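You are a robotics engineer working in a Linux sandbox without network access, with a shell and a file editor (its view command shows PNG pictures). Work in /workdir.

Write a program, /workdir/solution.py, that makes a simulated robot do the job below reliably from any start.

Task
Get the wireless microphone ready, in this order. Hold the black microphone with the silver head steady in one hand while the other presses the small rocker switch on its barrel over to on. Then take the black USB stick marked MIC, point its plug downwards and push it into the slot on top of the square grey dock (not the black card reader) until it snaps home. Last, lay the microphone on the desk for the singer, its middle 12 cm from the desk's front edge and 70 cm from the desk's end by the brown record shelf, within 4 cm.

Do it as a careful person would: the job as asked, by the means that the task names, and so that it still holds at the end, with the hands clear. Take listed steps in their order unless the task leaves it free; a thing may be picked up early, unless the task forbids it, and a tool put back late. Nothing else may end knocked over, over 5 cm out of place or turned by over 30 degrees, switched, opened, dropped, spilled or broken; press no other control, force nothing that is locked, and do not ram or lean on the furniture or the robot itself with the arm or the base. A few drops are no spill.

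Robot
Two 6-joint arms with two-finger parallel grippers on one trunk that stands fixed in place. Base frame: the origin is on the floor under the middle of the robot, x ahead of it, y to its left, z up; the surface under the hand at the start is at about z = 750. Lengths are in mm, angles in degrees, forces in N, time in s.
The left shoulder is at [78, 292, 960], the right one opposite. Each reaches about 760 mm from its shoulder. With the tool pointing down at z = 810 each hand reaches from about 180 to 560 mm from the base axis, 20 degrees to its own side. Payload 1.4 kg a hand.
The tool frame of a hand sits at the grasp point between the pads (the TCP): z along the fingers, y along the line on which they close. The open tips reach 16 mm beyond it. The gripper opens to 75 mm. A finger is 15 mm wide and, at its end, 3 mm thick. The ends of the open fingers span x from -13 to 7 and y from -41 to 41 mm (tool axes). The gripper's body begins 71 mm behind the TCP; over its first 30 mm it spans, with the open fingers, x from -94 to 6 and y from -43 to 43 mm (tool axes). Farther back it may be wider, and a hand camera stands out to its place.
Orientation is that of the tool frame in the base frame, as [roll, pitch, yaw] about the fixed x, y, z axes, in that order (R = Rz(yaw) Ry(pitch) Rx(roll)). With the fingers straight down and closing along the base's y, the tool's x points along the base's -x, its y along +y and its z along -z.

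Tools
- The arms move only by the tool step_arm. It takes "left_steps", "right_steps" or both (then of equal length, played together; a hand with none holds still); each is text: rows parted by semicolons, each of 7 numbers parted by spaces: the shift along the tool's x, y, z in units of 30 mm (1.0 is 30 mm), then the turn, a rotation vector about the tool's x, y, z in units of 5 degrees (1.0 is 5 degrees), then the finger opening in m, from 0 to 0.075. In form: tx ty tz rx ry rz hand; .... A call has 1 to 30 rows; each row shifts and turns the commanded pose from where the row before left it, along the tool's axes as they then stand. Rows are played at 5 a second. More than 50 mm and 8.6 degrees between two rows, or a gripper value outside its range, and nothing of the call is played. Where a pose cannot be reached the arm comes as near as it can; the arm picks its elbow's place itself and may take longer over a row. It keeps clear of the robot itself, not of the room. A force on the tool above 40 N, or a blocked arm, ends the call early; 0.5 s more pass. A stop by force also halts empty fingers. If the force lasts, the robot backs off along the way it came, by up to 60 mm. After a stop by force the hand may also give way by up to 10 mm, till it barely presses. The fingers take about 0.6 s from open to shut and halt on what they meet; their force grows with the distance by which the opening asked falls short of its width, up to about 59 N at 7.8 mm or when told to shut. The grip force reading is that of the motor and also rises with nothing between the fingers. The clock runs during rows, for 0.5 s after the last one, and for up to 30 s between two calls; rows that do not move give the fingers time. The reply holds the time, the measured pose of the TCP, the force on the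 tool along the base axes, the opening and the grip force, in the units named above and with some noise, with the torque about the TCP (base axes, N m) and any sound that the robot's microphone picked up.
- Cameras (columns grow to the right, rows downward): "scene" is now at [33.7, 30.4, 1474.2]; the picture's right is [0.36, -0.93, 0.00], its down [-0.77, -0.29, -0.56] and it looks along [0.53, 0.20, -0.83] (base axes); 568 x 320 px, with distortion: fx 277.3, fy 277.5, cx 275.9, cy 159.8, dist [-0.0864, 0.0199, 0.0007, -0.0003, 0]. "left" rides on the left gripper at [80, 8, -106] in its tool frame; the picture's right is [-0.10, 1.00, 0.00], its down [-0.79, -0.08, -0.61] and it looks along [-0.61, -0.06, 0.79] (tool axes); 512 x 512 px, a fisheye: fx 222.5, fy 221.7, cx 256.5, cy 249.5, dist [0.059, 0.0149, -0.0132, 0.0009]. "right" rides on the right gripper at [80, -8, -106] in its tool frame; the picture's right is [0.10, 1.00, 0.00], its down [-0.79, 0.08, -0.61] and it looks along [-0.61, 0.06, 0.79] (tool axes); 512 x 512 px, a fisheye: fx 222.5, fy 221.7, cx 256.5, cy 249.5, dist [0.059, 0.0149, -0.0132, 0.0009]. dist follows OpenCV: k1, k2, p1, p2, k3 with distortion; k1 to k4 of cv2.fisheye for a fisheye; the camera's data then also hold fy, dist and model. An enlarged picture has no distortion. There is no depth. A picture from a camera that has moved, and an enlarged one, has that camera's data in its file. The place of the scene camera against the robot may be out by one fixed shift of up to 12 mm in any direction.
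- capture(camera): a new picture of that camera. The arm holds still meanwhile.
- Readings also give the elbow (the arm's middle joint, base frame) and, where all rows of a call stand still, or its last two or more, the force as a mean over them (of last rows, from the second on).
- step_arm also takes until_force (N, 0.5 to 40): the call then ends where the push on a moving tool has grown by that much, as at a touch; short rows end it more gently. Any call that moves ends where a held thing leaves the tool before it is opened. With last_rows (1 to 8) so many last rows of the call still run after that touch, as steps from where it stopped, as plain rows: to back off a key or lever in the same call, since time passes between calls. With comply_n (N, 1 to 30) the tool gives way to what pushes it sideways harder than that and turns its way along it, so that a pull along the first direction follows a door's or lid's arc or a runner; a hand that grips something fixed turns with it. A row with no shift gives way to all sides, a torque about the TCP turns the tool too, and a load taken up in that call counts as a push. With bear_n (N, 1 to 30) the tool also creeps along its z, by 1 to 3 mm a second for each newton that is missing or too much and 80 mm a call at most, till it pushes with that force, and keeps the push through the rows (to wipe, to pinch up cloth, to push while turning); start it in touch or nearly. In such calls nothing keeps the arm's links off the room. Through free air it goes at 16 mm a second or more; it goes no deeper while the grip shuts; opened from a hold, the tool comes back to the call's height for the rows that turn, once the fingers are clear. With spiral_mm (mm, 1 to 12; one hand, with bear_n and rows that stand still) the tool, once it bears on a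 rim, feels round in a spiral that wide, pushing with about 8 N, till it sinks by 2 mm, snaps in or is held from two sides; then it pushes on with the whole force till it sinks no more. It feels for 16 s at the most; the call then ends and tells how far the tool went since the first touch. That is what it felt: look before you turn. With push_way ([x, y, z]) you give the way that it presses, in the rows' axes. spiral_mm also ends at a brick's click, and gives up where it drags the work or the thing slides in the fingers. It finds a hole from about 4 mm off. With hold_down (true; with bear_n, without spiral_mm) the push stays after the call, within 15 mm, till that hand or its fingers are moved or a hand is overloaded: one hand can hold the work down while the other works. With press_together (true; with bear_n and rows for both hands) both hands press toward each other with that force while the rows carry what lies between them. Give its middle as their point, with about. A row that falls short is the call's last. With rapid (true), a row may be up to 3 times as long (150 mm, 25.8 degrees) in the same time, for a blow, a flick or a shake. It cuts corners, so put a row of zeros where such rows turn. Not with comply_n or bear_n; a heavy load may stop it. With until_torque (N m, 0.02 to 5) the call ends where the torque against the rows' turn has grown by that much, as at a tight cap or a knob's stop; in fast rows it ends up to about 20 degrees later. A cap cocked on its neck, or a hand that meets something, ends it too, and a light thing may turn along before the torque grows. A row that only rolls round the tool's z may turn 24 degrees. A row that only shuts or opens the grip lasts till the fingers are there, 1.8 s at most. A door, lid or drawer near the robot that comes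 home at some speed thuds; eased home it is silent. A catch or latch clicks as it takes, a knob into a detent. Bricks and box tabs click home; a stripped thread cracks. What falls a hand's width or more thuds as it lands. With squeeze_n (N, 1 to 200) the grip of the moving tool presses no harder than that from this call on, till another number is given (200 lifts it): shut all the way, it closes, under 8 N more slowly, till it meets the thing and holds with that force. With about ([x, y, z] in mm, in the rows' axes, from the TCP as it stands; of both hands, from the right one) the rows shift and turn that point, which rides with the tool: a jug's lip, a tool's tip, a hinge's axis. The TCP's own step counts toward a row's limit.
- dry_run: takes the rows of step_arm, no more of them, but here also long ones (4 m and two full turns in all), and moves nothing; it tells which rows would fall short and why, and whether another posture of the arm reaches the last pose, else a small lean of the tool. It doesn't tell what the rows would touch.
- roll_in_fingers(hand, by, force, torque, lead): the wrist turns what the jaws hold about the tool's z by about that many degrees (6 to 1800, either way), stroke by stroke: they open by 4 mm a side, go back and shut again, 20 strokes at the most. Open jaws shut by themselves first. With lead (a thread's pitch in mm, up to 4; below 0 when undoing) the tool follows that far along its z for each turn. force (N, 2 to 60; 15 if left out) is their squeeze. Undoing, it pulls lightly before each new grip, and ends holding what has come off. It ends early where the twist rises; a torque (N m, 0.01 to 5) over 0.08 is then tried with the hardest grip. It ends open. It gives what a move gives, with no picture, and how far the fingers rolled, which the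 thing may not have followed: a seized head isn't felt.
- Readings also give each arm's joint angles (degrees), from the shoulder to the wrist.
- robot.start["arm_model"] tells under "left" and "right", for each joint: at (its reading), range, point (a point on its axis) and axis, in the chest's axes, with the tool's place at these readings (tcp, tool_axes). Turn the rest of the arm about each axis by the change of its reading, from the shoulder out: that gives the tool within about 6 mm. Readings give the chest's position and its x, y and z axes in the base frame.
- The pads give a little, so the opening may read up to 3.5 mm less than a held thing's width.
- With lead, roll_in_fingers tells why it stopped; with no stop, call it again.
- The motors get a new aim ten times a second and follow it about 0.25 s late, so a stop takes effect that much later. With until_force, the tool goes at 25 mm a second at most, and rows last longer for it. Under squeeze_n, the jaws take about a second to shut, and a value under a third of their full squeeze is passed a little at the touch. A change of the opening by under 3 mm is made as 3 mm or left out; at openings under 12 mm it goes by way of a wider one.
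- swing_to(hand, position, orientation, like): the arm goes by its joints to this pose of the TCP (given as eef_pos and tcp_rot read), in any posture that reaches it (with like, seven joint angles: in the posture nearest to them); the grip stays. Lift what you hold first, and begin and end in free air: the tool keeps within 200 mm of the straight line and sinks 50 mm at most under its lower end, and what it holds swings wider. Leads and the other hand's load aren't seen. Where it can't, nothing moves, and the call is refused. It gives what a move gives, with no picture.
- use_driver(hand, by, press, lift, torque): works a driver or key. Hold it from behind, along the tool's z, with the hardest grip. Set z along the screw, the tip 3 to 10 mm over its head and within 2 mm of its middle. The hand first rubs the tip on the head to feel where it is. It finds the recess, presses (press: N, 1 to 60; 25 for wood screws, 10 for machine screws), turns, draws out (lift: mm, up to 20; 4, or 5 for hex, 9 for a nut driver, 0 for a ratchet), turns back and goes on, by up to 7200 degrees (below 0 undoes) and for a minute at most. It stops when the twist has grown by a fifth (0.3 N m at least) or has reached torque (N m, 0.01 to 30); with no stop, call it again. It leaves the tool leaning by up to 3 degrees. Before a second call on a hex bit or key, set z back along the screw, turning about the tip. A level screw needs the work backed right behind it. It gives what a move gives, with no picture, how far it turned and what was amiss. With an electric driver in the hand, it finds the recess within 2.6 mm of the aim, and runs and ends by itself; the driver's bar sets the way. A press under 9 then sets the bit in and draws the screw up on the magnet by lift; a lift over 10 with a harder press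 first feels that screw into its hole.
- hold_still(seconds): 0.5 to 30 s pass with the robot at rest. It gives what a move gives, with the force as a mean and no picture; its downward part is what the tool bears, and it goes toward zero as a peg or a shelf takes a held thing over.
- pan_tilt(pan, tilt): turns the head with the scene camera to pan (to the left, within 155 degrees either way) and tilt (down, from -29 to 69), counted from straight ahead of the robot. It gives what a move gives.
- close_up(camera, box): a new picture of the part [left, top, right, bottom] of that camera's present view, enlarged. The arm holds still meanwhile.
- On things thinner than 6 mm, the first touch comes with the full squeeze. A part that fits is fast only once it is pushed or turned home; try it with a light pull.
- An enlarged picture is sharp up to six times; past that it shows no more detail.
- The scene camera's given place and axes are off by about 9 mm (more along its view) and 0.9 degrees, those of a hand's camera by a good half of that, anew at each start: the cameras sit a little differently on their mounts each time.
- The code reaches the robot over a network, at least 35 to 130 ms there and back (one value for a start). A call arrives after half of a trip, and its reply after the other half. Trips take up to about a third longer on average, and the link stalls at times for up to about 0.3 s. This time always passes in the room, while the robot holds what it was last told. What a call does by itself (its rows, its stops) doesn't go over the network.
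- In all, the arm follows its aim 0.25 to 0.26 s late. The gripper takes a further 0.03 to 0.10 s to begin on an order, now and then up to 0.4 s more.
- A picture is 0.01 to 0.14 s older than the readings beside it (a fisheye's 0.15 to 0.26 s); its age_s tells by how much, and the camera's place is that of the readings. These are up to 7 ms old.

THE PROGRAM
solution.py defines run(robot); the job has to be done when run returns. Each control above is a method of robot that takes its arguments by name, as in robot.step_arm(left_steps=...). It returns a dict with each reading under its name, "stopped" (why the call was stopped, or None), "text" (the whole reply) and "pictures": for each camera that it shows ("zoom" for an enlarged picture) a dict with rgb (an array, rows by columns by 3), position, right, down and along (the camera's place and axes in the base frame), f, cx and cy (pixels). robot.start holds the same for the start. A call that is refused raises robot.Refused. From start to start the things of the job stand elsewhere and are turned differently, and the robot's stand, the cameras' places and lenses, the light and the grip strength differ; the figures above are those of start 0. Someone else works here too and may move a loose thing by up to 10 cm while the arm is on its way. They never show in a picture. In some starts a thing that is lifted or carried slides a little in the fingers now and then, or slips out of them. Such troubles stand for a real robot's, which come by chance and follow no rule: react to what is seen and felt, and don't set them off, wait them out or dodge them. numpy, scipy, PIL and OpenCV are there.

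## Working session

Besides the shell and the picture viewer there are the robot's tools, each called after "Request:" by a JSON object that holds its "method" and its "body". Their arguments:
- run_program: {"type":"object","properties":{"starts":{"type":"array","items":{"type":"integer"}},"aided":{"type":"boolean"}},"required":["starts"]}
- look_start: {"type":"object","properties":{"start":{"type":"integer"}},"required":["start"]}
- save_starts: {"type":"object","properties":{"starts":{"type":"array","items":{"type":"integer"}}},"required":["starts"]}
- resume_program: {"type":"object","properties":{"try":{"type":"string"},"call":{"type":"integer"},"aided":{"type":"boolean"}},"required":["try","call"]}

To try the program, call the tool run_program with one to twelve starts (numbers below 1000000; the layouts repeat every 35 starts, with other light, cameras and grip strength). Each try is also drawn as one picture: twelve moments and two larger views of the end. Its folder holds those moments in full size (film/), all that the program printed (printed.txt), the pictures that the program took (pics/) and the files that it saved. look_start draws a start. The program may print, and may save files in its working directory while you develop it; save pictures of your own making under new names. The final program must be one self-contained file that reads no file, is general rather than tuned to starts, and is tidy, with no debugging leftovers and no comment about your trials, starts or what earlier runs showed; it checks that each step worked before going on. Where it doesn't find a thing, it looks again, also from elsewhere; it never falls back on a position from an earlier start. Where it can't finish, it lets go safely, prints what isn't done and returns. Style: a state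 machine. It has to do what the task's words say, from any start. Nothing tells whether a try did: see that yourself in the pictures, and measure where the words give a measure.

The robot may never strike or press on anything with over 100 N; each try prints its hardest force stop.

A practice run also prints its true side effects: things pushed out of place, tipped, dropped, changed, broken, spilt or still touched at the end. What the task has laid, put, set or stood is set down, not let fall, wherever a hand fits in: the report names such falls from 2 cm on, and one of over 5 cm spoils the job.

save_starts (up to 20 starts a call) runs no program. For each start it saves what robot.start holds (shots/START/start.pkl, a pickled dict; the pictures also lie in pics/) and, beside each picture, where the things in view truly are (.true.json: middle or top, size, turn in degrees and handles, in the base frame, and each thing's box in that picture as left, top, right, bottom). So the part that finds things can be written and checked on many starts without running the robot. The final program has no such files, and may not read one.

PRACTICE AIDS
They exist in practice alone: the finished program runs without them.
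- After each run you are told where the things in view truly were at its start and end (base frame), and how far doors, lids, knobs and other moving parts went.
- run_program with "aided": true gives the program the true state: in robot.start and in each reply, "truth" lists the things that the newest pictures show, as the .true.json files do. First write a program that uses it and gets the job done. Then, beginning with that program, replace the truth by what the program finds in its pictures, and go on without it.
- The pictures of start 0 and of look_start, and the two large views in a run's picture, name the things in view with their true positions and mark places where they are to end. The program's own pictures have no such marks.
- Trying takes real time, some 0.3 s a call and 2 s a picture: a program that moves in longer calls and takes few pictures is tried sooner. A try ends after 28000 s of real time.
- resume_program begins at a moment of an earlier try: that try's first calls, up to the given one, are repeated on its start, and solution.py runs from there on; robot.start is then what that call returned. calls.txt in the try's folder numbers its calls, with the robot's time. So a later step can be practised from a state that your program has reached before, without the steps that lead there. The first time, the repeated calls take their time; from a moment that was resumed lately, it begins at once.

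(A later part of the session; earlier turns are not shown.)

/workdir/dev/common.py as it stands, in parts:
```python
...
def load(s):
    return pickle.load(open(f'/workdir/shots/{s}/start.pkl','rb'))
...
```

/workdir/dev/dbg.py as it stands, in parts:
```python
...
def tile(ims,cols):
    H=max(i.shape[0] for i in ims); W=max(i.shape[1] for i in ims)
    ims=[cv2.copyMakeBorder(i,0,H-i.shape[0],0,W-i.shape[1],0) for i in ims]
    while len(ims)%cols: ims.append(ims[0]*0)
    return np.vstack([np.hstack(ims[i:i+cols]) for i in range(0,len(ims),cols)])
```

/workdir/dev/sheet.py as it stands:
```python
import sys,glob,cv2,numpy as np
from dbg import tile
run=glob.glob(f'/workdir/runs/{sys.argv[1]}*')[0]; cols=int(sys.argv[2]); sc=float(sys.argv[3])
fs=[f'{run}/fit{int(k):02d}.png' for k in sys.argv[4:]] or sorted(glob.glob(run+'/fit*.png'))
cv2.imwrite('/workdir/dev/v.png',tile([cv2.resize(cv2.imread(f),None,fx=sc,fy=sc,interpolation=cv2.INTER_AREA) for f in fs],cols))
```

```bash
cd /workdir && cat src/p4_arm.py && cat src/p5_plans.py
```

```text
# ---------------------------------------------------------------- moving and looking

class Setback(Exception):
    """A step did not work out."""


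class Thing:
    """Something of the job, with the pose that it is believed to have."""

    def __init__(self, name, shape, body):
        self.name, self.shape, self.body = name, shape, body
        self.place = self.holder = None

    @property
    def pose(self):
        return self.holder.pose @ self.holder.hold if self.holder else self.place

    def balls(self):
        return self.body.at(self.pose) if self.pose else Balls()


class Link:
    """The robot, with its newest readings."""

    def __init__(self, robot):
        self.robot, self.readings, self.sounds = robot, robot.start, ""

    def call(self, control, **arguments):
        try:
            reply = getattr(self.robot, control)(**arguments)
        except self.robot.Refused as refusal:
            raise Setback(f"{control} was refused: {refusal}") from refusal
        if "left_eef_pos" in reply:
            self.readings = reply
        self.sounds += " ".join(line for line in reply["text"].splitlines() if line.startswith("heard"))
        return reply

    def play(self, moves, **options):
        """Leads each of these arms through its aims, all at the same time."""
        rows = {arm: arm.rows(aims) for arm, aims in moves.items()}
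        count = max(map(len, rows.values()))
        rows = {arm.side + "_steps": own + arm.rows([arm.aim] * (count - len(own))) for arm, own in rows.items()}
        for first in range(0, count, 30):
            reply = self.call("step_arm", **{key: ";".join(own[first:first + 30]) for key, own in rows.items()}, **options)
            if reply["stopped"] or "as far as the arm can" in reply["text"]:
                for arm in moves:
                    arm.aim = arm.reading
                raise Setback(f"a move fell short: {reply['stopped'] or 'out of reach'}")

    def enlarge(self, camera, whole, points, margin):
        """An enlarged picture of points, with a margin (mm); whole is that camera's full view."""
        uv = whole.project((points[:, None] + margin * np.vstack([np.eye(3), -np.eye(3)])).reshape(-1, 3))
        size = np.array(whole.grey.shape[::-1])
        half = np.clip(np.ptp(uv, axis=0) / 2, size / 12, size / 3)
        middle = np.clip((uv.min(axis=0) + uv.max(axis=0)) / 2, half, size - half)
        box = [int(edge) for edge in (*(middle - half), *(middle + half))]
        return self.call("close_up", camera=camera, box=box)["pictures"]["zoom"]


def finger_outlines(opening, whole=False):
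    corners = np.array([(1, 7.2, -9), (1, 2.7, 16), (1, 0, 16), (-10.8, 0, 16.8), (-40.4, 0, -22)])
    if whole:
        corners = np.vstack([corners, [(6, 0, -70), (6, 30, -65), (-80, 0, -70), (-80, 30, -65)]])
    return [(corners + [0, opening / 2, 0]) * [1, sign, 1] for sign in (-1, 1)]


class Arm:
    """One arm. Its readings are off by a shift and a turn, which each sight of a known thing measures anew."""

    def __init__(self, link, side):
        self.link, self.side = link, side
        self.view = View(link.readings["pictures"][side], self.reading.inv())
        self.shift, self.turn = np.zeros(3), np.zeros(3)
        self.lens_shift = None
        self.aim, self.asked_opening = self.reading, 75.0
        self.way, self.lead = np.zeros(6), np.zeros(6)
        self.thing = self.hold = None

    @property
    def reading(self):
        angles = Rotation.from_euler("xyz", self.link.readings[self.side + "_tcp_rot"], degrees=True)
        return Pose(self.link.readings[self.side + "_eef_pos"], angles.as_matrix())

    @property
    def pose(self):
        return self.reading.moved(self.shift, self.turn)

    @property
    def opening(self):
        return self.link.readings[self.side + "_opening"]

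    def joints(self, pose=None):
        """The joint angles as they read now, or as they will read in a pose."""
        joints = joints_for(self.side, self.reading if pose is None else pose.moved(-self.shift, -self.turn))
        if joints is None:
            raise Setback(f"the {self.side} arm cannot reach that far")
        return joints

    def pose_at(self, joints):
        return tool_at(self.side, joints).moved(self.shift, self.turn)

    def balls(self):
        return hand_body(self.opening).at(self.pose)

    def take(self, thing):
        self.thing, self.hold, thing.holder = thing, self.pose.inv() @ thing.pose, self

    def release(self, opening):
        if self.thing and self.thing.holder is self:
            self.thing.place, self.thing.holder = self.thing.pose, None
        self.thing, self.lead = None, np.zeros(6)
        self.fingers(opening)

    def rows(self, aims):
        """The rows that lead through these aims."""
        rows = []
        for goal in aims:
            for aim in self.aim.line_to(goal, 48, 8.3):
                shift, by = self.aim.way_to(aim)
                numbers = (*(shift @ self.aim.R / 30), *(by @ self.aim.R / 5), self.asked_opening / 1000)
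                rows.append(" ".join(f"{number:.5f}" for number in numbers))
                self.aim = aim
        return rows

    def send(self, aims, **options):
        self.link.play({self: aims}, **options)

    def pushing(self, joints, point, force):
        """The aim with which the soft joints, at these angles, press with a force at a point of the tool."""
        return tool_at(self.side, joints + levers(self.side, self.joints(), point) @ force / STIFFNESS)

    def follow(self, route):
        """Goes through joint angles, one set a row. Each joint's aim leads by its friction and by what it lacked."""
        aims, last = [], self.joints()
        for joints in route:
            moving = np.abs(joints - last) > FRICTION / 4
            self.way, last = np.where(moving, np.sign(joints - last), self.way), np.where(moving, joints, last)
            aim = joints + FRICTION * self.way + self.lead
            aims.append(tool_at(self.side, np.clip(aim, JOINT_LOW - 8 * np.eye(6)[2], JOINT_HIGH)))
        self.send(aims + aims[-1:] * 2)

    def learn(self, joints):
        """Adds to the lead of the joints that have stopped short of these angles."""
        miss = joints - self.joints()
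        self.lead += 0.7 * np.clip(miss, -2, 2) * (miss * self.way > 0)

    def move(self, goal, step=15.0, within=4.0, tries=5):
        """In a straight line, with corrections till the fingertips are that near their place."""
        for attempt in range(tries):
            if attempt:
                self.learn(self.joints(goal))
            self.follow([self.joints(pose) for pose in self.pose.line_to(goal, step)])
            if np.linalg.norm(self.pose @ TIP - goal @ TIP) < within:
                break

    def relax(self):
        """Puts each joint's aim in the middle of its friction."""
        self.way[:] = 0
        self.follow([self.joints()])

    def nudge(self, point, shift):
        """Moves a point of the tool a little with the light joints. The aim is only shifted, as turns come in coarse
        steps; the shoulder's share of that is lost in its friction."""
        joints, light = self.joints(), [0, 2, 3]
        change = np.zeros(6)
        change[light] = np.linalg.solve(levers(self.side, joints, point)[light].T, shift)
        way = np.where(np.abs(change) > FRICTION / 8, np.sign(change), self.way)
        change += 0.8 * FRICTION * (way - self.way)
        change[1], self.way = -change[2] - change[3], way
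        self.send([self.aim.moved(change @ levers(self.side, joints, WRIST))] * 2)

    def trim(self, point, place, within, tries=8):
        """Brings a point of the tool the last millimetres to its place."""
        for _ in range(tries):
            miss = place - self.pose @ point
            if np.linalg.norm(miss * [1, 1, 0.4]) < within:
                break
            self.nudge(point, 0.8 * miss)

    def travel(self, goal, obstacles):
        """By the joints, in an arch as high as the obstacles ask."""
        first, last = self.joints(), self.joints(goal)
        body = hand_body(self.opening) + Balls(TIP[None], np.array([8.0]))
        if self.thing:
            body += self.thing.body.at(self.hold)

        def room(pose):
            return min(body.at(pose).gap(obstacles), body.at(pose).height())

        routes, wanted = [], min(40, room(self.pose) - 3, room(goal) - 3)
        count = 4 + int(max(np.abs(last - first).max() / 6, self.pose.gap_to(goal)[0] / 30))
        for arch in (0, 3, 6, 10, 15, 22):
            route = [first + (last - first) * s - np.eye(6)[1] * arch * min(1, 4 * s, 4 - 4 * s)
                     for s in np.linspace(0, 1, count + 1)[1:]]
            routes.append((min(room(self.pose_at(joints)) for joints in route), -arch, route))
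            if routes[-1][0] >= wanted:
                break
        self.follow(max(routes)[2])
        if self.pose.gap_to(goal)[0] > 6:
            self.move(goal)

    def fingers(self, opening, **options):
        self.asked_opening = opening
        self.send([self.aim] * 5, **options)

    def look(self, points, margin):
        """An enlarged picture of the points, from the hand as it is believed to stand."""
        picture = self.link.enlarge(self.side, self.view, self.pose.inv() @ points, margin)
        return View(picture, self.pose @ Pose(np.zeros(3) if self.lens_shift is None else self.lens_shift) @ self.reading.inv())

    def covers(self):
        """What the fingers and the thing in them hide."""
        held = [self.thing.pose @ points for points, _ in self.thing.shape.solids] if self.thing else []
        return [self.pose @ points for points in finger_outlines(self.opening, whole=True)] + held

    def gauge_camera(self):
        """Finds where the camera sits against the open fingers, which must have the bright desk behind them."""
        self.link.call("hold_still", seconds=0.5)
        outlines = finger_outlines(self.opening)
        view = self.look(self.pose @ np.vstack([points[:4] for points in outlines]), 14)
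        seen, score = locate(view, Shape([(points, 1) for points in outlines]), self.pose, (4, 4, 4, 0.4, 0.4, 0.4), 12, tries=12)
        if score > 0.45:
            self.lens_shift = (0 if self.lens_shift is None else self.lens_shift) + TIP - self.pose.inv() @ (seen @ TIP)

    def adopt(self, seen, believed):
        """Puts the difference between a thing as seen and as believed down to the arm's readings."""
        self.shift, self.turn = self.reading.way_to(believed @ seen.inv() @ self.pose)

    def sight(self, thing, doubt, hidden=()):
        """Takes the arm's bearings from a thing that is within doubt (mm) of where it is believed to be."""
        self.link.call("hold_still", seconds=0.5)
        view = self.look(thing.balls().centres, thing.body.radii.max() + doubt)
        angle = 1 + doubt / 9
        spread = (*[doubt / 3] * 3, 0.1 if thing.shape is MIC else angle, angle, angle)
        seen, score = locate(view, thing.shape, thing.pose, spread, doubt, self.covers() + list(hidden))
        if score < 0.3:
            raise Setback(f"the {self.side} hand does not see the {thing.name} where it was")
        self.adopt(seen, thing.pose)

    def gauge_hold(self, doubt):
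        """Finds how the thing sits in the fingers."""
        self.link.call("hold_still", seconds=0.5)
        thing = self.thing
        view = self.look(thing.balls().centres, thing.body.radii.max() + doubt)
        seen, score = locate(view, thing.shape, thing.pose, (*[doubt / 2] * 3, *[doubt] * 3), doubt, self.covers()[:2])
        if score < 0.3:
            raise Setback(f"the {thing.name} is not seen in the {self.side} hand")
        self.hold = self.pose.inv() @ seen


# ---------------------------------------------------------------- choosing poses

SINGERS_PLACE = np.array([700.0, 120.0, 0.0])  # from the desk's corner by the shelf
PARKED = {side: leaning(-UP, -AHEAD, 0, np.zeros(3), np.array(place))
          for side, place in (("left", (250, 470, 1030)), ("right", (230, -500, 1030)))}


def optimise(merit, low, high, draws=250):
    """The values between low and high with the best merit, by random draws that close in; and that merit."""
    dice = np.random.default_rng(0)
    low, high = np.array(low, float), np.array(high, float)
    best, top = None, -np.inf
    for width, count in ((None, draws), (0.25, 80), (0.1, 80), (0.04, 60)):
        for _ in range(count):
            values = np.clip(dice.normal(best, width * (high - low)), low, high) if width else dice.uniform(low, high)
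            value = merit(*values)
            if value > top:
                best, top = values, value
    return best, top


def mic_grip(mic, lean):
    """The tool across the barrel's tail and leant toward it, with the tips below the axis."""
    return Pose(R=turn(-roll_of(mic) * AHEAD)) @ leaning(-UP, -AHEAD, lean, TIP, np.array([-76.0, 0, -10]))


def lifted(mic):
    """Just off the desk; the head is held higher, as it sags."""
    return mic.moved(24 * UP, -6 * np.cross(UP, mic.R[:, 0]))


def plan_press(mic, hold, desk, obstacles):
    """Where the left hand offers the microphone, and the right hand's pose on the end of its switch."""
    left, right = hand_body(32).at(hold.inv()), hand_body(0)

    def poses(x, y, yaw, roll, side, lean):
        offered = mic.moved((x, y, 0), yaw * UP) @ Pose(R=turn((roll - roll_of(mic)) * AHEAD))
        offered = lifted(offered)
        return offered, leaning(-UP, heading(side), lean, TIP, offered @ SWITCH_OFF @ PRESS_POINT)

    def merit(x, y, yaw, roll, side, lean):
        offered, tool = poses(x, y, yaw, roll, side, lean)
        reach = min(slack("left", offered @ hold.inv()), slack("right", tool, tool.moved(60 * UP)))
        if reach < 0:
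            return reach - 100
        body = MIC_BODY.at(offered)
        way = body + MIC_BODY.at(mic.line_to(offered, np.hypot(x, y) / 1.9 + 1, 90)[0])
        room = min(reach, left.at(offered).gap(right.at(tool)) / 1.5, right.at(tool).gap(obstacles), left.at(offered).height(),
                   way.gap(obstacles) + 15 - min(5, MIC_BODY.at(mic).gap(obstacles)), desk.margin(body.centres).min())
        across = abs(tool.R[:, 1] @ offered.R[:, 0])
        return min(room, 14) + 10 * across - np.hypot(x, y) / 60 - abs(yaw) / 20 - abs(roll) / 10 - abs(lean - 30) / 3

    return poses(*optimise(merit, (-200, -200, -35, -25, -200, 15), (80, 80, 35, 25, -60, 52), 600)[0])


SEATED = Pose(15 * UP, np.column_stack([-UP, -AHEAD, LEFT]))  # the stick in the dock
PLUG = 27 * AHEAD
PAD = np.array([-8.0, 0.0, 12.0])
STEEP = 55  # the least lean at which a hand that points along the stick can take it off the desk


def tail_grip(side, lean):
    """The tool on the stick's tail, pointing to the plug and leant toward the side that a roll would turn up."""
    return Pose(R=turn(-side * AHEAD)) @ leaning(AHEAD, UP, lean, PAD, np.array([-13.0, 0, 0]))


def desk_grip(roll, camera, lean, along):
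    """The tool across the stick as it lies, with its camera toward the plug (+1) or the tail (-1)."""
    low = 9.5 if roll % 180 else 4.5
    grip = leaning(-UP, camera * AHEAD, lean, TIP, np.array([along, 0, -low]))
    return Pose(R=turn(-roll * AHEAD)) @ grip.moved(max(0.0, -low - (grip @ HEEL)[2]) * UP)


def room_for(side, opening, obstacles, tool, lift=70):
    """The least of the joints' slack and the hand's clearances, at a pose and above it."""
    reach = slack(side, tool, tool.moved(lift * UP))
    if reach < 0:
        return reach - 100
    hand = hand_body(opening).at(tool)
    return min(reach, hand.gap(obstacles), hand.height() + 12)


CORNERS = [np.array([x, y, 0.0]) for x in (-1, 1) for y in (-1, 1)]


def entering(corner, share, advance, height):
    """The stick over the slot, tipped by a share of the tilt that makes a corner of its plug lead, and shifted that way."""
    R = turn(np.cross(UP, corner) * 14 * share) @ SEATED.R
    return Pose(advance * corner + height * UP - R @ PLUG, R)


def plan_insertion(dock, obstacles, up):
    """For each side of the stick, the right hand's best lean toward it, best first. The side that is up is taken
    straight off the desk."""
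    plans = []
    for side in (0, 90, 180, -90):
        for lean in (STEEP,) if side == up else range(20, 56, 5):
            grip = tail_grip(side, lean)
            tipped = max(room_for("right", 20, obstacles, dock @ entering(corner, 1, 0, 0) @ grip, 15) for corner in CORNERS)
            room = min(room_for("right", 20, obstacles, dock @ SEATED @ grip, 60), tipped + 2)
            plans.append((min(room, 20) - abs(lean - 30) / 4, side, lean))
    return sorted(plans, reverse=True)


def plan_handover(left_grip, right_grip, desk, obstacles):
    """Where the left hand offers the stick to the right one."""
    left, right = hand_body(20).at(left_grip), hand_body(40).at(right_grip)
    hands = left + right + right.at(Pose(-45 * right_grip.R[:, 2])) + STICK_BODY

    def offered(x, y, height, yaw, pitch, roll):
        return flat((x, y, DESK + height), yaw) @ Pose(R=turn(pitch * LEFT) @ turn(roll * AHEAD))

    def merit(*values):
        stick = offered(*values)
        tool = stick @ right_grip
        reach = min(slack("left", stick @ left_grip), slack("right", tool, tool.moved(-45 * tool.R[:, 2])))
        if reach < 0:
            return reach - 100
        body = hands.at(stick)
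        return min(reach, body.gap(obstacles) - 10, body.height() - 5, desk.margin(stick.p) / 3, 20) - values[2] / 20

    return offered(*optimise(merit, (300, -150, 25, -30, 0, -60), (500, 100, 110, 130, 75, 60), 1500)[0])


def plan_move(stick, side, grip, wanted, desk, obstacles):
    """Where one hand should lay the stick for a wanted (side, grip) to take it; and the room that this leaves."""

    def laid(x, y, yaw):
        return stick_lying((x, y), yaw, round(roll_of(stick) / 90) * 90)

    def merit(*values):
        pose = laid(*values)
        room = min(room_for(side, 40, obstacles, pose @ grip), room_for(wanted[0], 40, obstacles, pose @ wanted[1]),
                   STICK_BODY.at(pose).gap(obstacles) - 20, desk.margin(pose.p) - 50)
        return min(room, 18) - np.dot(stick.gap_to(pose), (1 / 40, 1 / 30))

    values, top = optimise(merit, (*(stick.p[:2] - 200), -180), (*(stick.p[:2] + 200), 180), 800)
    return top, laid(*values)
```

```bash
cd /workdir && cat src/p6_job.py && cat dev/debug.py && cat dev/build.sh && cat dev/last.sh
```

```text
# ---------------------------------------------------------------- the job

class Job:
    """The state machine: each state is a method that does its step, checks it and names the next state."""

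    def __init__(self, robot):
        self.link = Link(robot)
        self.left, self.right = Arm(self.link, "left"), Arm(self.link, "right")
        self.mic = Thing("microphone", MIC, MIC_BODY)
        self.stick = Thing("MIC stick", STICK, STICK_BODY)
        self.dock = Thing("dock", DOCK, DOCK_BODY)
        self.desk = self.whole = self.clutter = self.taken_from = self.right_grip = self.press = self.corner = None
        self.switched = self.plugged = self.laid = False
        self.presses = self.entries = 0

    # ---- helpers

    def obstacles(self, *but):
        """All that is in the way, but for these things and arms and what the arms hold."""
        but += tuple(arm.thing for arm in but if isinstance(arm, Arm))
        parts = [part for part in (self.mic, self.stick, self.dock, self.left, self.right) if part not in but]
        return sum((part.balls() for part in parts), self.clutter or Balls())

    def park(self, arm):
        arm.travel(PARKED[arm.side].moved(arm.shift, arm.turn), self.obstacles(arm))

    def find(self, thing, finder, places, margin):
        best = 0.45
        for place in places:
            pose, score = finder(View(self.link.enlarge("scene", self.whole, place[None], margin)), place)
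            if score > best:
                thing.place, best = pose, score
            if best > 0.6:
                break
        if best == 0.45:
            raise Setback(f"the {thing.name} is not in sight")

    def pick(self, arm, thing, grip, opening, widths, height=30):
        goal = thing.pose @ grip
        arm.asked_opening = opening
        arm.travel(goal.moved((height + 45) * UP), self.obstacles(arm))
        arm.sight(thing, 35)
        arm.move(goal.moved(height * UP))
        arm.sight(thing, 8)
        arm.move(goal.moved(8 * UP), step=10)
        arm.relax()
        arm.trim(TIP, goal @ TIP + 7 * UP, 1.5)
        arm.move(goal.moved(-UP), step=4, within=2.5, tries=2)
        arm.fingers(0)
        if not widths[0] < arm.opening < widths[1]:
            raise Setback(f"the {arm.side} hand has missed the {thing.name}")
        self.taken_from = thing.pose
        arm.take(thing)

    def set_down(self, arm, pose, opening):
        goal = pose @ arm.hold.inv()
        arm.move(goal.moved(12 * UP), step=12)
        arm.move(goal.moved(-4 * UP), step=4, within=6, tries=2)
        thing = arm.thing
        arm.release(opening)
        thing.place = pose
        arm.move(arm.pose.moved(70 * UP), within=15)

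    def sight_switch(self, doubt):
        """The right hand takes its bearings from the held microphone; gives the switch's pose."""
        self.right.sight(self.mic, doubt, self.left.covers()[:2])
        view = self.right.look((self.mic.pose @ SWITCH_OFF).p[None], 28)
        seen, contrast = find_switch(view, self.mic.pose)
        t = self.link.truth; say(t['wireless microphone']['centre'], t['wireless microphone']['tilt'], self.mic.pose.p, self.mic.pose.R[:, 0])
        return (seen if contrast > 0.3 else self.mic.pose) @ SWITCH_OFF

    def plug_in_dock(self):
        return self.dock.pose.inv() @ (self.stick.pose @ PLUG)

    def bear_down(self, steps):
        """Leads the stick through poses on the dock, each with a push into it."""
        right, plug, inward = self.right, self.right.hold @ PLUG, -self.dock.pose.R[:, 2]
        give = FRICTION * (0, 1, 0.5, 0.5, 0, 0) * np.sign(levers("right", right.joints(), plug) @ inward)
        aims = [right.pushing(right.joints(self.dock.pose @ stick @ right.hold.inv()) + give, plug, force * inward)
                for stick, force in steps]
        right.send(aims + aims[-1:])

    # ---- states

    def clear_hands(self):
        for arm in (self.right, self.left):
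            if arm.pose.p[2] < DESK + 200:
                arm.move(arm.pose.moved((-30, 0, 70)), within=20)
            self.park(arm)
        return self.survey

    def survey(self):
        self.link.call("pan_tilt", pan=3, tilt=54)
        self.link.call("hold_still", seconds=0.6)
        self.whole = View(self.link.call("capture", camera="scene")["pictures"]["scene"])
        self.desk = Desk(self.whole)
        self.find(self.mic, find_mic, self.desk.spots(180, 34, 3), 100)
        if not self.plugged:
            self.find(self.dock, find_dock, self.desk.spots(66, 66, 5, grey=True), 70)
            if not self.stick.holder:
                self.find(self.stick, find_stick, self.desk.spots(50, 18, 8), 40)
        self.clutter = self.desk.clutter(self.mic.balls() + self.dock.balls() + self.stick.balls())
        return self.gauge_cameras

    def gauge_cameras(self):
        for arm in (self.right, self.left):
            if arm.lens_shift is None:
                spot = self.desk.corner @ SINGERS_PLACE
                side = heading(bearing(SHOULDERS[arm.side] - spot))
                arm.asked_opening = 50
                arm.travel(leaning(-UP, side, 10, TIP, spot + 80 * side + 80 * UP), self.obstacles(arm))
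                arm.gauge_camera()
                self.park(arm)
        if self.switched and not self.plugged:
            return self.aim_stick if self.right.thing else self.take_stick
        return self.take_mic

    def take_mic(self):
        left, mic, obstacles = self.left, self.mic, self.obstacles(self.mic, self.left)
        grips = [(room_for("left", 60, obstacles, mic.pose @ grip), lean, grip) for lean in (45, 30, 15, 0) for grip in [mic_grip(mic.pose, lean)]]
        room, _, grip = max(grips, key=lambda item: min(item[0], 10) + item[1] / 30)
        if room < 0:
            raise Setback("the left hand does not reach the microphone")
        self.pick(left, mic, grip, 60, (27, 37), 65)
        left.move(lifted(self.taken_from) @ left.hold.inv(), step=6)
        return self.lay_mic if self.switched else self.offer_mic

    def offer_mic(self):
        left, right = self.left, self.right
        offered, self.press = plan_press(self.taken_from, left.hold, self.desk, self.obstacles(left, right))
        left.move(offered @ left.hold.inv(), step=12)
        left.relax()
        right.asked_opening = 0
        right.travel(self.press.moved(60 * UP), self.obstacles(right))
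        self.sight_switch(35)
        return self.press_switch

    def press_switch(self):
        left, right = self.left, self.right
        spot = self.mic.pose @ SWITCH_OFF @ PRESS_POINT

        def over(height):
            return self.press.moved(spot + height * UP - self.press @ TIP)

        for doubt, height in ((8, 25), (4, 10)):
            right.move(over(height), step=8, within=2.5)
            spot = self.sight_switch(doubt) @ PRESS_POINT
        right.move(over(5), step=4, within=2, tries=3)
        right.relax()
        right.trim(TIP, spot + 4 * UP, 1.0)
        note(left.look(spot[None], 30), Shape([(p, 1) for p in finger_outlines(0)]), right.pose, 0); say('tip', self.sight_switch(3).inv() @ (right.pose @ TIP))
        ramp = (3 + self.presses) * np.sin(np.linspace(0, np.pi, 12)[1:])
        self.presses += 1
        holding, touching = joints_for("left", left.aim), joints_for("right", right.aim.moved(-4 * UP))
        for f in np.arange(0.5, 5, 0.5):
            self.link.play({right: [right.pushing(touching, TIP, -f * UP)] * 2, left: [left.pushing(holding, left.pose.inv() @ spot, f * UP)] * 2})
            t = self.link.call('capture', camera='right'); say(f, right.pose @ TIP - spot, self.mic.pose @ SWITCH_OFF @ PRESS_POINT - spot, self.link.truth['microphone switch']['now'], self.link.truth['microphone switch']['centre'], self.link.sounds)
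            if self.link.truth['microphone switch']['now'] > 8: break
        self.link.play({right: [tool_at("right", touching)] * 2, left: [tool_at("left", holding)] * 2})
        right.move(over(25), step=8)
        self.sight_switch(8)
        self.switched = True
        return self.return_mic

    def return_mic(self):
        self.right.move(self.press.moved(70 * UP), within=15)
        self.sight_switch(8)
        self.park(self.right)
        self.set_down(self.left, self.taken_from, 60)
        self.left.sight(self.mic, 20); find_switch(self.left.look((self.mic.pose @ SWITCH_OFF).p[None], 28), self.mic.pose)
        self.park(self.left)
        self.find(self.mic, find_mic, [self.mic.pose.p], 100)
        return None
        return self.take_stick

    def take_stick(self):
        stick, obstacles = self.stick, self.obstacles(self.stick, self.left, self.right)
        up = round(roll_of(stick.pose) / 90) * 90
        up = 180 if up == -180 else up
        widths = (4, 12) if up % 180 else (14, 22)
        _, side, lean = plan_insertion(self.dock.pose, obstacles, up)[0]
        self.right_grip = tail_grip(side, lean)
        taker, grip = (self.right, desk_grip(up, 1, STEEP - 90, -5)) if side == up else (self.left, desk_grip(up, -1, 5, 4))
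        if room_for(taker.side, 40, obstacles, stick.pose @ grip) > 8:
            self.pick(taker, stick, grip, 40, widths)
            taker.move(taker.pose.moved(30 * UP), step=10, within=8)
            return self.aim_stick if taker is self.right else self.hand_over
        moves = []
        for arm in (self.left, self.right):
            for camera in (-1, 1):
                room, hold = max(((room_for(arm.side, 40, obstacles, stick.pose @ hold) - lean / 9, hold) for lean in (0, 15, 30)
                                  for hold in [desk_grip(up, camera, lean, -6)]), key=lambda item: item[0])
                if room > 0:
                    merit, pose = plan_move(stick.pose, arm.side, hold, (taker.side, grip), self.desk, obstacles)
                    moves.append((min(room, merit), arm, hold, pose))
        if not moves:
            raise Setback("neither hand reaches the MIC stick")
        _, arm, hold, pose = max(moves, key=lambda move: move[0])
        self.pick(arm, stick, hold, 40, widths)
        arm.move(arm.pose.moved(15 * UP), step=8, within=6)
        self.set_down(arm, pose, 40)
        self.park(arm)
        return self.take_stick

    def hand_over(self):
        left, right, stick = self.left, self.right, self.stick
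        left.gauge_hold(5)
        offered = plan_handover(left.hold.inv(), self.right_grip, self.desk, self.obstacles(left, right))
        left.travel(offered @ left.hold.inv(), self.obstacles(left))
        right.asked_opening = 36
        goal = stick.pose @ self.right_grip
        right.travel(goal.moved(-60 * goal.R[:, 2]), self.obstacles(right))
        for doubt, back in ((35, 30), (8, 0)):
            self.link.call("hold_still", seconds=0.5)
            note(left.look(np.array([stick.pose.p, right.pose @ TIP]), 35), Shape([(p, 1) for p in finger_outlines(right.opening)]), right.pose, 0)
            right.sight(stick, doubt, left.covers()[:2])
            right.move(goal.moved(-back * goal.R[:, 2]), step=8, within=2.5)
        note(left.look(np.array([stick.pose.p, right.pose @ TIP]), 35), Shape([(p, 1) for p in finger_outlines(right.opening)]), right.pose, 0)
        right.fingers(0)
        right.take(stick)
        left.release(40)
        left.move(left.pose.moved(-60 * left.pose.R[:, 2]), within=15)
        self.park(left)
        return self.aim_stick

    def aim_stick(self):
        right, dock = self.right, self.dock
        right.gauge_hold(6)
        right.travel(dock.pose @ entering(CORNERS[0], 0, 0, 60) @ right.hold.inv(), self.obstacles(right))
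        right.sight(dock, 35)
        right.move(dock.pose @ entering(CORNERS[0], 0, 0, 25) @ right.hold.inv(), step=8)
        right.sight(dock, 8)
        return self.enter_slot

    def enter_slot(self):
        return None

    def lay_mic(self):
        return None


def run(robot):
    job = Job(robot)
    state = job.clear_hands
    while state:
        state = state()


# ================================================================ debug hooks (dev only)
import pickle, time
np.set_printoptions(precision=1, suppress=True, linewidth=200)
FITS, SHEET = [], []
def _name(shape): return {id(MIC):'mic',id(STICK):'stick',id(DOCK):'dock',id(ROCKER):'rocker'}.get(id(shape),'other')
def _pic(v): return dict(rgb=v.rgb,position=v.eye,right=v.axes[0],down=v.axes[1],along=v.axes[2],f=v.focal[0],cx=v.centre[0],cy=v.centre[1])
def note(view,shape,pose,score,guess=None,covers=(),spread=None,radius=None):
    im=(255*(view.rgb[:,:,::-1]/255.)**0.7).astype(np.uint8)
    for u in view.project(pose@shape.edges(view,pose,4.0,covers)[0]):
        if view.shows(u): im[int(round(u[1])),int(round(u[0]))]=(0,0,255)
    cv2.putText(im,f'{len(FITS)} {_name(shape)} {score:.2f} t{LINK[0].readings["t"]:.0f}',(4,20),0,0.7,(255,255,0),2)
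    cv2.imwrite(f'fit{len(FITS):02d}.png',im)
    g=guess or pose
    FITS.append(dict(name=_name(shape),pic=_pic(view),pose=(pose.p,pose.R),guess=(g.p,g.R),covers=list(covers),spread=spread,radius=radius,score=score,t=LINK[0].readings['t'],readings={k:v for k,v in LINK[0].readings.items() if k not in('pictures','truth','arm_model')}))
    if guess is not None: LOG.write(f'   fit {len(FITS)-1} {_name(shape)} {score:.2f} {guess.way_to(pose)[0]} {guess.way_to(pose)[1]}\n')
LOG=open('log.txt','w',buffering=1); LINK=[None]
_locate,_find_switch=locate,find_switch
def locate(view,shape,guess,spread,radius,covers=(),tries=50):
    pose,score=_locate(view,shape,guess,spread,radius,covers,tries)
    if view.rgb.shape[0]==512: note(view,shape,pose,score,guess,covers,spread,radius)
    return pose,score
def find_switch(view,mic,covers=()):
    r=_find_switch(view,mic,covers); note(view,ROCKER,r[0]@SWITCH_OFF,r[1],mic@SWITCH_OFF,covers); return r
_call=Link.call
def _logged(self,control,**a):
    LINK[0]=self; r=_call(self,control,**a); self.count=getattr(self,'count',0)+1
    if 'truth' in r: self.truth={**getattr(self,'truth',{}),**{t['name']:t for t in r['truth']}}
    if 'left_eef_pos' in r and control!='hold_still':
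        std=('eef_pos','tcp_rot','ft_force','moment','_opening','finger_force','joint angles','elbow','chest','head pan','joints allow','mean force')
        extra=[l for l in r['text'].split('\n') if not any(k in l[:30] for k in std) and not l.startswith('t:')]
        h='left' if 'left_steps' in a else 'right'; o={k:v for k,v in a.items() if 'steps' not in k}
        LOG.write(f"{self.count} {r['t']:.1f} {h[0]} n{a.get(h+'_steps','').count(';')+1} {o or ''} {r[h+'_eef_pos']} {r[h+'_tcp_rot']} F{r[h+'_ft_force']} o{r[h+'_opening']}/{r[h+'_finger_force']} {extra or ''}\n")
    return r
Link.call=_logged
def say(*a): LOG.write('# '+' '.join(str(x) for x in a)+'\n')
_G=globals(); SNAPS=[0]
class _P(pickle.Pickler):
    def persistent_id(self,o):
        if o is self.robot: return 'robot'
        if isinstance(o,(type,Shape,Balls)):
            for k,v in _G.items():
                if v is o and k[0]!='_' and k not in('Rotation',): return k
class _U(pickle.Unpickler):
    def persistent_load(self,k): return self.robot if k=='robot' else _G[k]
def _wrap(name):
    f=getattr(Job,name)
    def g(self):
        if not (RESUME and SNAPS[0]==0):
            with open(f'snap{SNAPS[0]}.pkl','wb') as fh: p=_P(fh); p.robot=self.link.robot; p.dump((self,name))
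        LOG.write(f'== snap {SNAPS[0]} {name} call {getattr(self.link,"count",0)} t {self.link.readings["t"]}\n'); SNAPS[0]+=1
        try: return f(self)
        except Setback as e: LOG.write(f'!! {name}: {e}\n'); raise
    g.__name__=name; setattr(Job,name,g)
RESUME=globals().get('RESUME')
if 'Job' in _G:
    _names=[n for n in Job.__dict__ if n[0]!='_']
    for _n in _names[_names.index('clear_hands'):]: _wrap(_n)
    if RESUME:
        def _init(self,robot):
            with open(RESUME,'rb') as fh: u=_U(fh); u.robot=robot; job,name=u.load()
            self.__dict__.update(job.__dict__); self.link.readings=robot.start if 'left_eef_pos' in robot.start else self.link.readings; LINK[0]=self.link
            self.clear_hands=lambda: (self.__dict__.pop('clear_hands'),getattr(self,globals().get('GOTO') or name))[1]
        Job.__init__=_init
_run=run
def run(robot):
    try: _run(robot)
    finally: pickle.dump(FITS,open('fits.pkl','wb'))
#!/bin/bash
# build.sh [experiment.py] -> solution.py with debug hooks;  build.sh final -> tidy program; build.sh resume RUN N [experiment.py]
cd /workdir
if [ "$1" = final ]; then cat src/p*.py > solution.py
elif [ "$1" = resume ]; then R=$(ls -d /workdir/runs/$2*|head -1); (cat src/p*.py ${4:+dev/$4}; echo "RESUME='$R/snap$3.pkl'"; cat dev/debug.py) > solution.py; basename $R; grep "== snap $3 " $R/log.txt
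else cat src/p*.py ${1:+dev/$1} dev/debug.py > solution.py; fi
python3 -m py_compile solution.py
#!/bin/bash
# last.sh [cols scale fits...]: summary of the newest run, and its sheet in dev/v.png
cd /workdir; R=$(ls -d runs/*|tail -1); echo $R; tail -3 $R/printed.txt | cut -c1-200; grep -v '^[0-9]' $R/log.txt | cut -c1-220
[ -n "$1" ] && python3 dev/sheet.py $(basename $R) "$@"
```

```bash
cd /workdir && cat dev/e8.py && echo ------- && cat dev/e10.py && echo ------ && cat dev/t10.py && echo ----- && cat dev/lib.py dev/dbg.py dev/ed.py dev/sheet.py; ls dev runs
```

```text
def tools(self):
    R,stick,dock=self.right,self.stick,self.dock; link=self.link
    def rep(tag):
        r=link.readings; rel=dock.pose.inv()@stick.pose
        say(tag,'plug',rel@PLUG,'turn',SEATED.way_to(rel)[1],'F',r['right_ft_force'],r['right_moment'],'aim-q',np.round(joints_for('right',R.aim)-R.joints(),2).tolist(),R.reading.way_to(R.aim)[0])
    def view():
        link.call('hold_still',seconds=0.5); v=R.look(dock.pose@np.array([[0,0,0],[0,0,30.]]),22); note(v,STICK,stick.pose,0); link.call('capture',camera='right')
        say([(link.truth[k]['centre'],link.truth[k]['yaw']) for k in('usb dock','microphone receiver')])
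    return R,stick,dock,dock.pose.R[:,2],link,rep,view
def push(self):
    R,stick,dock,axis,link,rep,view=tools(self)
    s=np.array([-1,-1,0.]); P=R.hold@PLUG
    def tool(off,tilt):
        Rm=turn(np.cross(UP,s*[15,10,0])*tilt)@SEATED.R
        return dock.pose@Pose(np.array(off)*(s+UP)-Rm@PLUG,Rm)@R.hold.inv()
    def at(): return dock.pose.inv()@(stick.pose@PLUG)*(s+UP)
    def press(poses,f0,f1):
        aims=[]
        for p,f in zip(poses,np.linspace(f0,f1,len(poses)+1)[1:]):
            q=R.joints(p); per=levers('right',q,P)@(-axis)/STIFFNESS
            aims.append(tool_at('right',q+per*f+FRICTION*np.sign(per)*[0,1,0.5,0.5,0,0]))
        R.send(aims+aims[-1:])
    for trial in range(7):
        R.move(tool((-3,-3,9),1),step=5,within=3); R.sight(dock,6); R.gauge_hold(1); tr=[at()]
        press([tool((-3,-3,z),1) for z in (7,5,3,2)],0,0.2); tr.append(at())
        press([tool((-3,-3,2),1)]*2,0.2,1); tr.append(at())
        for k in range(3):
            press([tool((-3+3.3*(k+d),-3+2.7*(k+d),1-k),1) for d in (.25,.5,.75,1)],1,1); tr.append(at())
        say('trial',trial,*tr); view()
        if trial>=5 and at()[2]<-1.5: break
        R.move(R.pose.moved(-9*stick.pose.R[:,0]),step=3,within=4); R.sight(dock,10)
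    x,y,z=at(); f0=1
    try:
        for t in (0.66,0.33,0):
            press([tool((x+0.5,y+0.5,z),t+d) for d in(0.22,0.11,0)],f0,1.5); f0=1.5; rep(('tilt',t)); z=at()[2]
        view()
        for f in (3,5,7):
            press([tool(at(),0)]*4,f0,f); f0=f; rep(f)
    except Setback as e: say(e); rep('stop')
    view()
    with open('snap9.pkl','wb') as fh: p=_P(fh); p.robot=link.robot; p.dump((self,'push')); LOG.write(f'== snap 9 call {link.count}\n')
Job.push=push
-------

def take_mic(self):
    left,mic,link=self.left,self.mic,self.link
    def tr(tag):
        link.call('capture',camera='left'); link.call('capture',camera='scene'); t=link.truth; m,s=t['wireless microphone'],t.get('microphone switch')
        a=s['axis']; say(tag,m['centre'],m['tilt'],'roll',round(np.degrees(np.arcsin(a[2]/np.linalg.norm(a)))),'yaw',round(bearing(a)),'tip',left.reading@TIP,'open',left.opening,'F',link.readings['left_ft_force'],'aim-q',np.round(joints_for('left',left.aim)-left.joints(),2).tolist())
    for k in range(4):
        grip=leaning(-UP,-AHEAD,45,TIP,np.array([-76,0,-14]))
        self.pick(left,mic,grip,60,(27,37),65); tr('gripped'); empty=left.lead.copy()
        left.move(lifted(self.taken_from)@left.hold.inv(),step=6); tr('up')
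        goal=self.taken_from@left.hold.inv()
        left.move(goal.moved(8*UP),step=6); left.move(goal,step=3,within=3,tries=2); tr('low')
        rest=left.joints(goal); left.way[:]=0; loaded=left.lead.copy(); say('lead',np.round(empty,2).tolist(),np.round(loaded,2).tolist())
        left.send([tool_at('left',rest+loaded*(1-s)+empty*s) for s in (.25,.5,.75,1,1)]); tr('unloaded')
        if k%2: left.send([tool_at('left',left.joints()+empty)]*3); tr('relaxed')
        left.fingers(left.opening+4); tr('ajar')
        left.release(60); tr('open'); left.lead=empty; mic.place=self.taken_from
        left.move(left.pose.moved(70*UP),within=15); tr('away')
Job.take_mic=take_mic
------
from lib import *
import pickle,time
from dbg import *
F=pickle.load(open('../runs/029_start0/fits.pkl','rb')); ims=[]
for k in (4,6,8,11,13,15):
    f=F[k]; v=View(f['pic']); g=Pose(*f['pose']); cv=f['covers']; res=[]
    ray=unit(g.p-v.eye)
    for d in range(-8,28,4):
        s=g.moved(d*ray); M,sc=locate(v,MIC,s,(1.5,1.5,1.5,.1,2,2),5,cv,tries=10); res.append((sc,d,M))
    print(k,[(d,round(sc,2),round((M.p-g.p)@ray,1)) for sc,d,M in res]); M=max(res,key=lambda r:r[0])[2]
    ims.append(draw(v,MIC,M,cv,gamma=0.5)[100:420])
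cv2.imwrite('v.png',tile(ims,3))
-----
import glob,sys
for _f in sorted(glob.glob('/workdir/src/p*.py')): exec(compile(open(_f).read(),_f,'exec'))
np.set_printoptions(precision=1,suppress=True,linewidth=200)
import json, glob, pickle, cv2, numpy as np
def pic(path):
    d=json.load(open(path[:-4]+'.json')); d['rgb']=cv2.imread(path)[:,:,::-1].copy(); return d
def draw(view,shape,pose,covers=(),sc=1,im=None,col=(0,0,255),gamma=0.7):
    if im is None:
        im=(255*(view.rgb[:,:,::-1]/255.)**gamma).astype(np.uint8); im=cv2.resize(im,None,fx=sc,fy=sc,interpolation=cv2.INTER_CUBIC)
    X=shape.edges(view,pose,4.0,covers)[0]
    for u in view.project(pose@X): 
        u=(u+0.5)*sc-0.5; im[int(np.clip(round(u[1]),0,im.shape[0]-1)),int(np.clip(round(u[0]),0,im.shape[1]-1))]=col
    return im
def ortho(view,pose,x0,x1,y0,y1,z,res):
    xs=np.arange(x0,x1,res); ys=np.arange(y1,y0,-res); Xg,Yg=np.meshgrid(xs,ys)
    return view.sample(view.rgb,view.project(pose@np.stack([Xg,Yg,Xg*0+z],-1)))
def tile(ims,cols):
    H=max(i.shape[0] for i in ims); W=max(i.shape[1] for i in ims)
    ims=[cv2.copyMakeBorder(i,0,H-i.shape[0],0,W-i.shape[1],0) for i in ims]
    while len(ims)%cols: ims.append(ims[0]*0)
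    return np.vstack([np.hstack(ims[i:i+cols]) for i in range(0,len(ims),cols)])
import glob
def sub(part,old,new):
    path=glob.glob(f'/workdir/src/p{part}*.py')[0] if isinstance(part,int) else part
    s=open(path).read(); assert s.count(old)==1,(path,old,s.count(old)); open(path,'w').write(s.replace(old,new))
def between(part,first,last,new):
    path=glob.glob(f'/workdir/src/p{part}*.py')[0] if isinstance(part,int) else part
    s=open(path).read(); a=s.index(first); b=s.index(last,a+1) if last else len(s); open(path,'w').write(s[:a]+new+s[b:])
import sys,glob,cv2,numpy as np
from dbg import tile
run=glob.glob(f'/workdir/runs/{sys.argv[1]}*')[0]; cols=int(sys.argv[2]); sc=float(sys.argv[3])
fs=[f'{run}/fit{int(k):02d}.png' for k in sys.argv[4:]] or sorted(glob.glob(run+'/fit*.png'))
cv2.imwrite('/workdir/dev/v.png',tile([cv2.resize(cv2.imread(f),None,fx=sc,fy=sc,interpolation=cv2.INTER_AREA) for f in fs],cols))
dev:
build.sh
calib.py
common.py
dbg.py
debug.py
dockfit.pkl
e1.py
e10.py
e2.py
e3.py
e4.py
e5.py
e6.py
e7.py
e8.py
e9.py
e9x.py
ed.py
ik.py
kin.py
last.sh
lib.py
m0.png
m18.png
m27.png
m9.png
mont.py
shapes.py
sheet.py
t1.py
t10.py
t2.py
t3.py
t4.py
t5.py
t6.py
t7.py
t8.py
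t9.py
v.png
v2.png
views.py
vis.py
xlib.py
xp.py

runs:
002_start1
004_start0
005_start1
005_start10
005_start11
005_start12
005_start2
005_start3
005_start4
005_start5
005_start6
005_start7
005_start8
005_start9
006_start0
007_start0
008_start0
009_start0
010_start0
011_start0
012_start0
013_start0
014_start3
015_start0
016_start0
017_start0
018_start0
019_start0
020_start0
021_start0
022_start0
023_start0
024_start0
025_start0
026_start0
027_start0
028_start0
029_start0
030_start0
031_start0
```

```bash
cd /workdir && grep -v '^[0-9]' runs/029_start0/log.txt | cut -c1-200 | tail -42; cat > dev/t11.py <<'EOF'
from lib import *
import pickle
from dbg import *
F=pickle.load(open('../runs/029_start0/fits.pkl','rb')); ims=[]
for k in (4,5,7,9,10,12):
    f=F[k]; im=(255*(f['pic']['rgb'][:,:,::-1]/255.)**0.55).astype(np.uint8); cv2.putText(im,str(k),(4,20),0,0.7,(255,255,0),2); ims.append(im)
cv2.imwrite('v.png',tile(ims,3))
EOF
cd dev && python3 t11.py
```

```text
== snap 0 clear_hands call 0 t 0.0
== snap 1 survey call 3 t 9.2
== snap 2 gauge_cameras call 9 t 11.6
   fit 0 other 0.58 [-6.   1.4  3.8] [-0.  -0.   0.1]
   fit 1 other 0.57 [3.  0.8 2.1] [ 0.1 -0.1  0. ]
== snap 3 take_mic call 17 t 38.4
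   fit 2 mic 0.72 [16.4  4.8 -4.7] [ 1.3  0.4 -0.9]
   fit 3 mic 0.56 [-6.9  1.6  0. ] [-1.5 -0.5  0.5]
== snap 4 offer_mic call 32 t 63.1
   fit 4 mic 0.80 [-1.8 25.7 -4.1] [5.2 2.5 1.6]
   fit 5 rocker 1.95 [ 8.7  1.  -1.9] [-12.1  29.1  -5.6]
# [508.0, 62.0, 781.0] 86 [501.6  35.7 792.5] [ 0.4 -0.9  0.2]
== snap 5 press_switch call 39 t 75.9
   fit 6 mic 0.41 [-1.1  4.3  0.5] [ 1.3  0.4 -0.7]
   fit 7 rocker 0.93 [ 3.8  7.7 -2.3] [-9.1 21.8 -4.2]
# [508.0, 62.0, 780.0] 86 [501.4  35.9 792.5] [ 0.4 -0.9  0.2]
   fit 8 mic 0.37 [ 0.1  1.9 -0.6] [-0.7  0.2  2.3]
   fit 9 rocker 0.16 [ 6.6 -1.7 -0.2] [-7.5 18.2 -3.5]
# [507.0, 62.0, 780.0] 86 [501.   35.7 792.4] [ 0.4 -0.9  0.2]
   fit 11 mic 0.42 [ 0.1 -0.2  0.4] [ 0.9  0.2 -0.8]
   fit 12 rocker 1.05 [ 2.8  7.4 -2. ] [-7.5 18.2 -3.5]
# [507.0, 62.0, 780.0] 87 [500.8  35.6 792.4] [ 0.4 -0.9  0.2]
# tip [11.1 -8.3  5.2]
# 0.5 [-1.4  0.6  3.4] [ 1.2 -0.   1.3] -10.0 [503.0, 84.0, 797.0] 
# 1.0 [-3.  -2.  -0.9] [ 1.9 -0.8  2.3] -10.0 [504.0, 84.0, 797.0] 
# 1.5 [-4.1 -2.7  0.1] [ 1.2 -1.3  3.9] -10.0 [503.0, 82.0, 799.0] 
# 2.0 [-5.2 -3.5 -0.5] [ 1.9 -2.2  5.2] -10.0 [504.0, 82.0, 800.0] 
# 2.5 [-5.3 -3.7 -1. ] [ 4.3 -3.1  7.8] -10.0 [507.0, 82.0, 802.0] 
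# 3.0 [-7.6 -5.2 -3.9] [ 4.9 -4.3 11. ] -10.0 [508.0, 80.0, 805.0] 
# 3.5 [-7.4 -5.5 -4.6] [ 5.9 -4.7 13.7] -10.0 [508.0, 79.0, 808.0] 
# 4.0 [-9.  -6.7 -6.7] [ 7.4 -6.1 17.2] -10.0 [510.0, 78.0, 811.0] 
# 4.5 [-10.9  -9.1 -11.4] [10.2 -8.3 23.8] -10.0 [514.0, 76.0, 818.0] 
   fit 13 mic 0.41 [-2.5  7.  -7. ] [2.  1.2 1.7]
   fit 14 rocker 3.81 [ -7.5 -14.6 -23.3] [  46.  -112.6   24. ]
# [514.0, 59.0, 789.0] 86 [506.7  32.8 802.2] [ 0.4 -0.9  0.2]
== snap 6 return_mic call 84 t 111.9
   fit 15 mic 0.49 [ 2.7 -1.6  5.7] [-0.7 -0.5 -1. ]
   fit 16 rocker 3.48 [ -9.4 -12.9 -21.9] [  43.2 -105.3   22.4]
# [513.0, 59.0, 789.0] 86 [506.6  32.9 802. ] [ 0.4 -0.9  0.2]
   fit 17 mic 0.70 [6.2 0.  2.8] [ 0.1 -0.2 -2.4]
   fit 18 rocker 0.02 [ 9.1  9.2 -5.7] [-16.3  45.   -3.8]
```

View /workdir/dev/v.png

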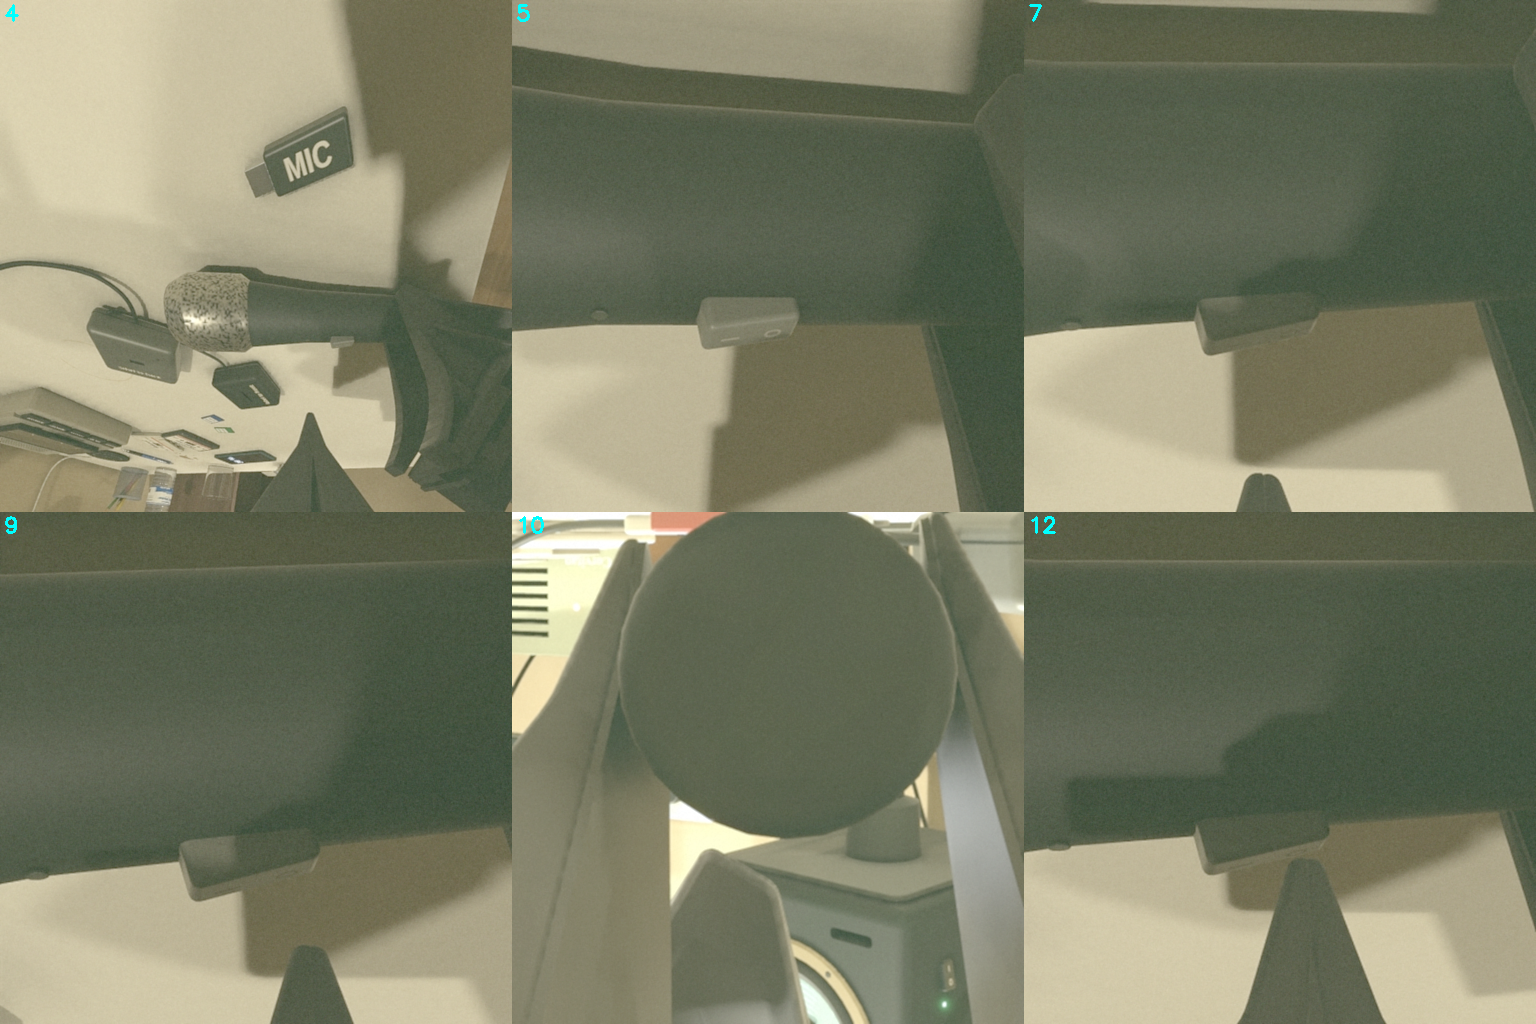

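```bash
cd /workdir/dev && cat > t11.py <<'EOF'
from lib import *
import pickle
from dbg import *
F=pickle.load(open('../runs/029_start0/fits.pkl','rb')); ims=[]
for k in (4,7,12):
    rgb=F[k]['pic']['rgb'].astype(np.float32); b=cv2.GaussianBlur(rgb,(0,0),1.5)+3
    if k==7: print(b[40,100:300].mean(0),b[100,100:300].mean(0),b[200,100:300].mean(0),b[400,50:150].mean(0),b[380,250:300].mean(0),b[325,200:260].mean(0), rgb[100,100:300].std(0))
    for c in (b[...,0]/b[...,2],b[...,0]/b[...,1]):
        c=np.log(c); lo,hi=np.percentile(c,[1,99]); ims.append(cv2.cvtColor(np.uint8(np.clip((c-lo)/(hi-lo),0,1)*255),cv2.COLOR_GRAY2BGR))
cv2.imwrite('v.png',cv2.resize(tile(ims[::2]+ims[1::2],3),None,fx=.7,fy=.7,interpolation=cv2.INTER_AREA))
EOF
python3 t11.py
```

```text
[42.5 45.6 28. ] [36.2 43.9 29.9] [44.4 51.  36.2] [159.2 147.1 107.4] [63.5 59.7 35.8] [40.1 45.2 29.5] [2.1 2.2 2.1]
```

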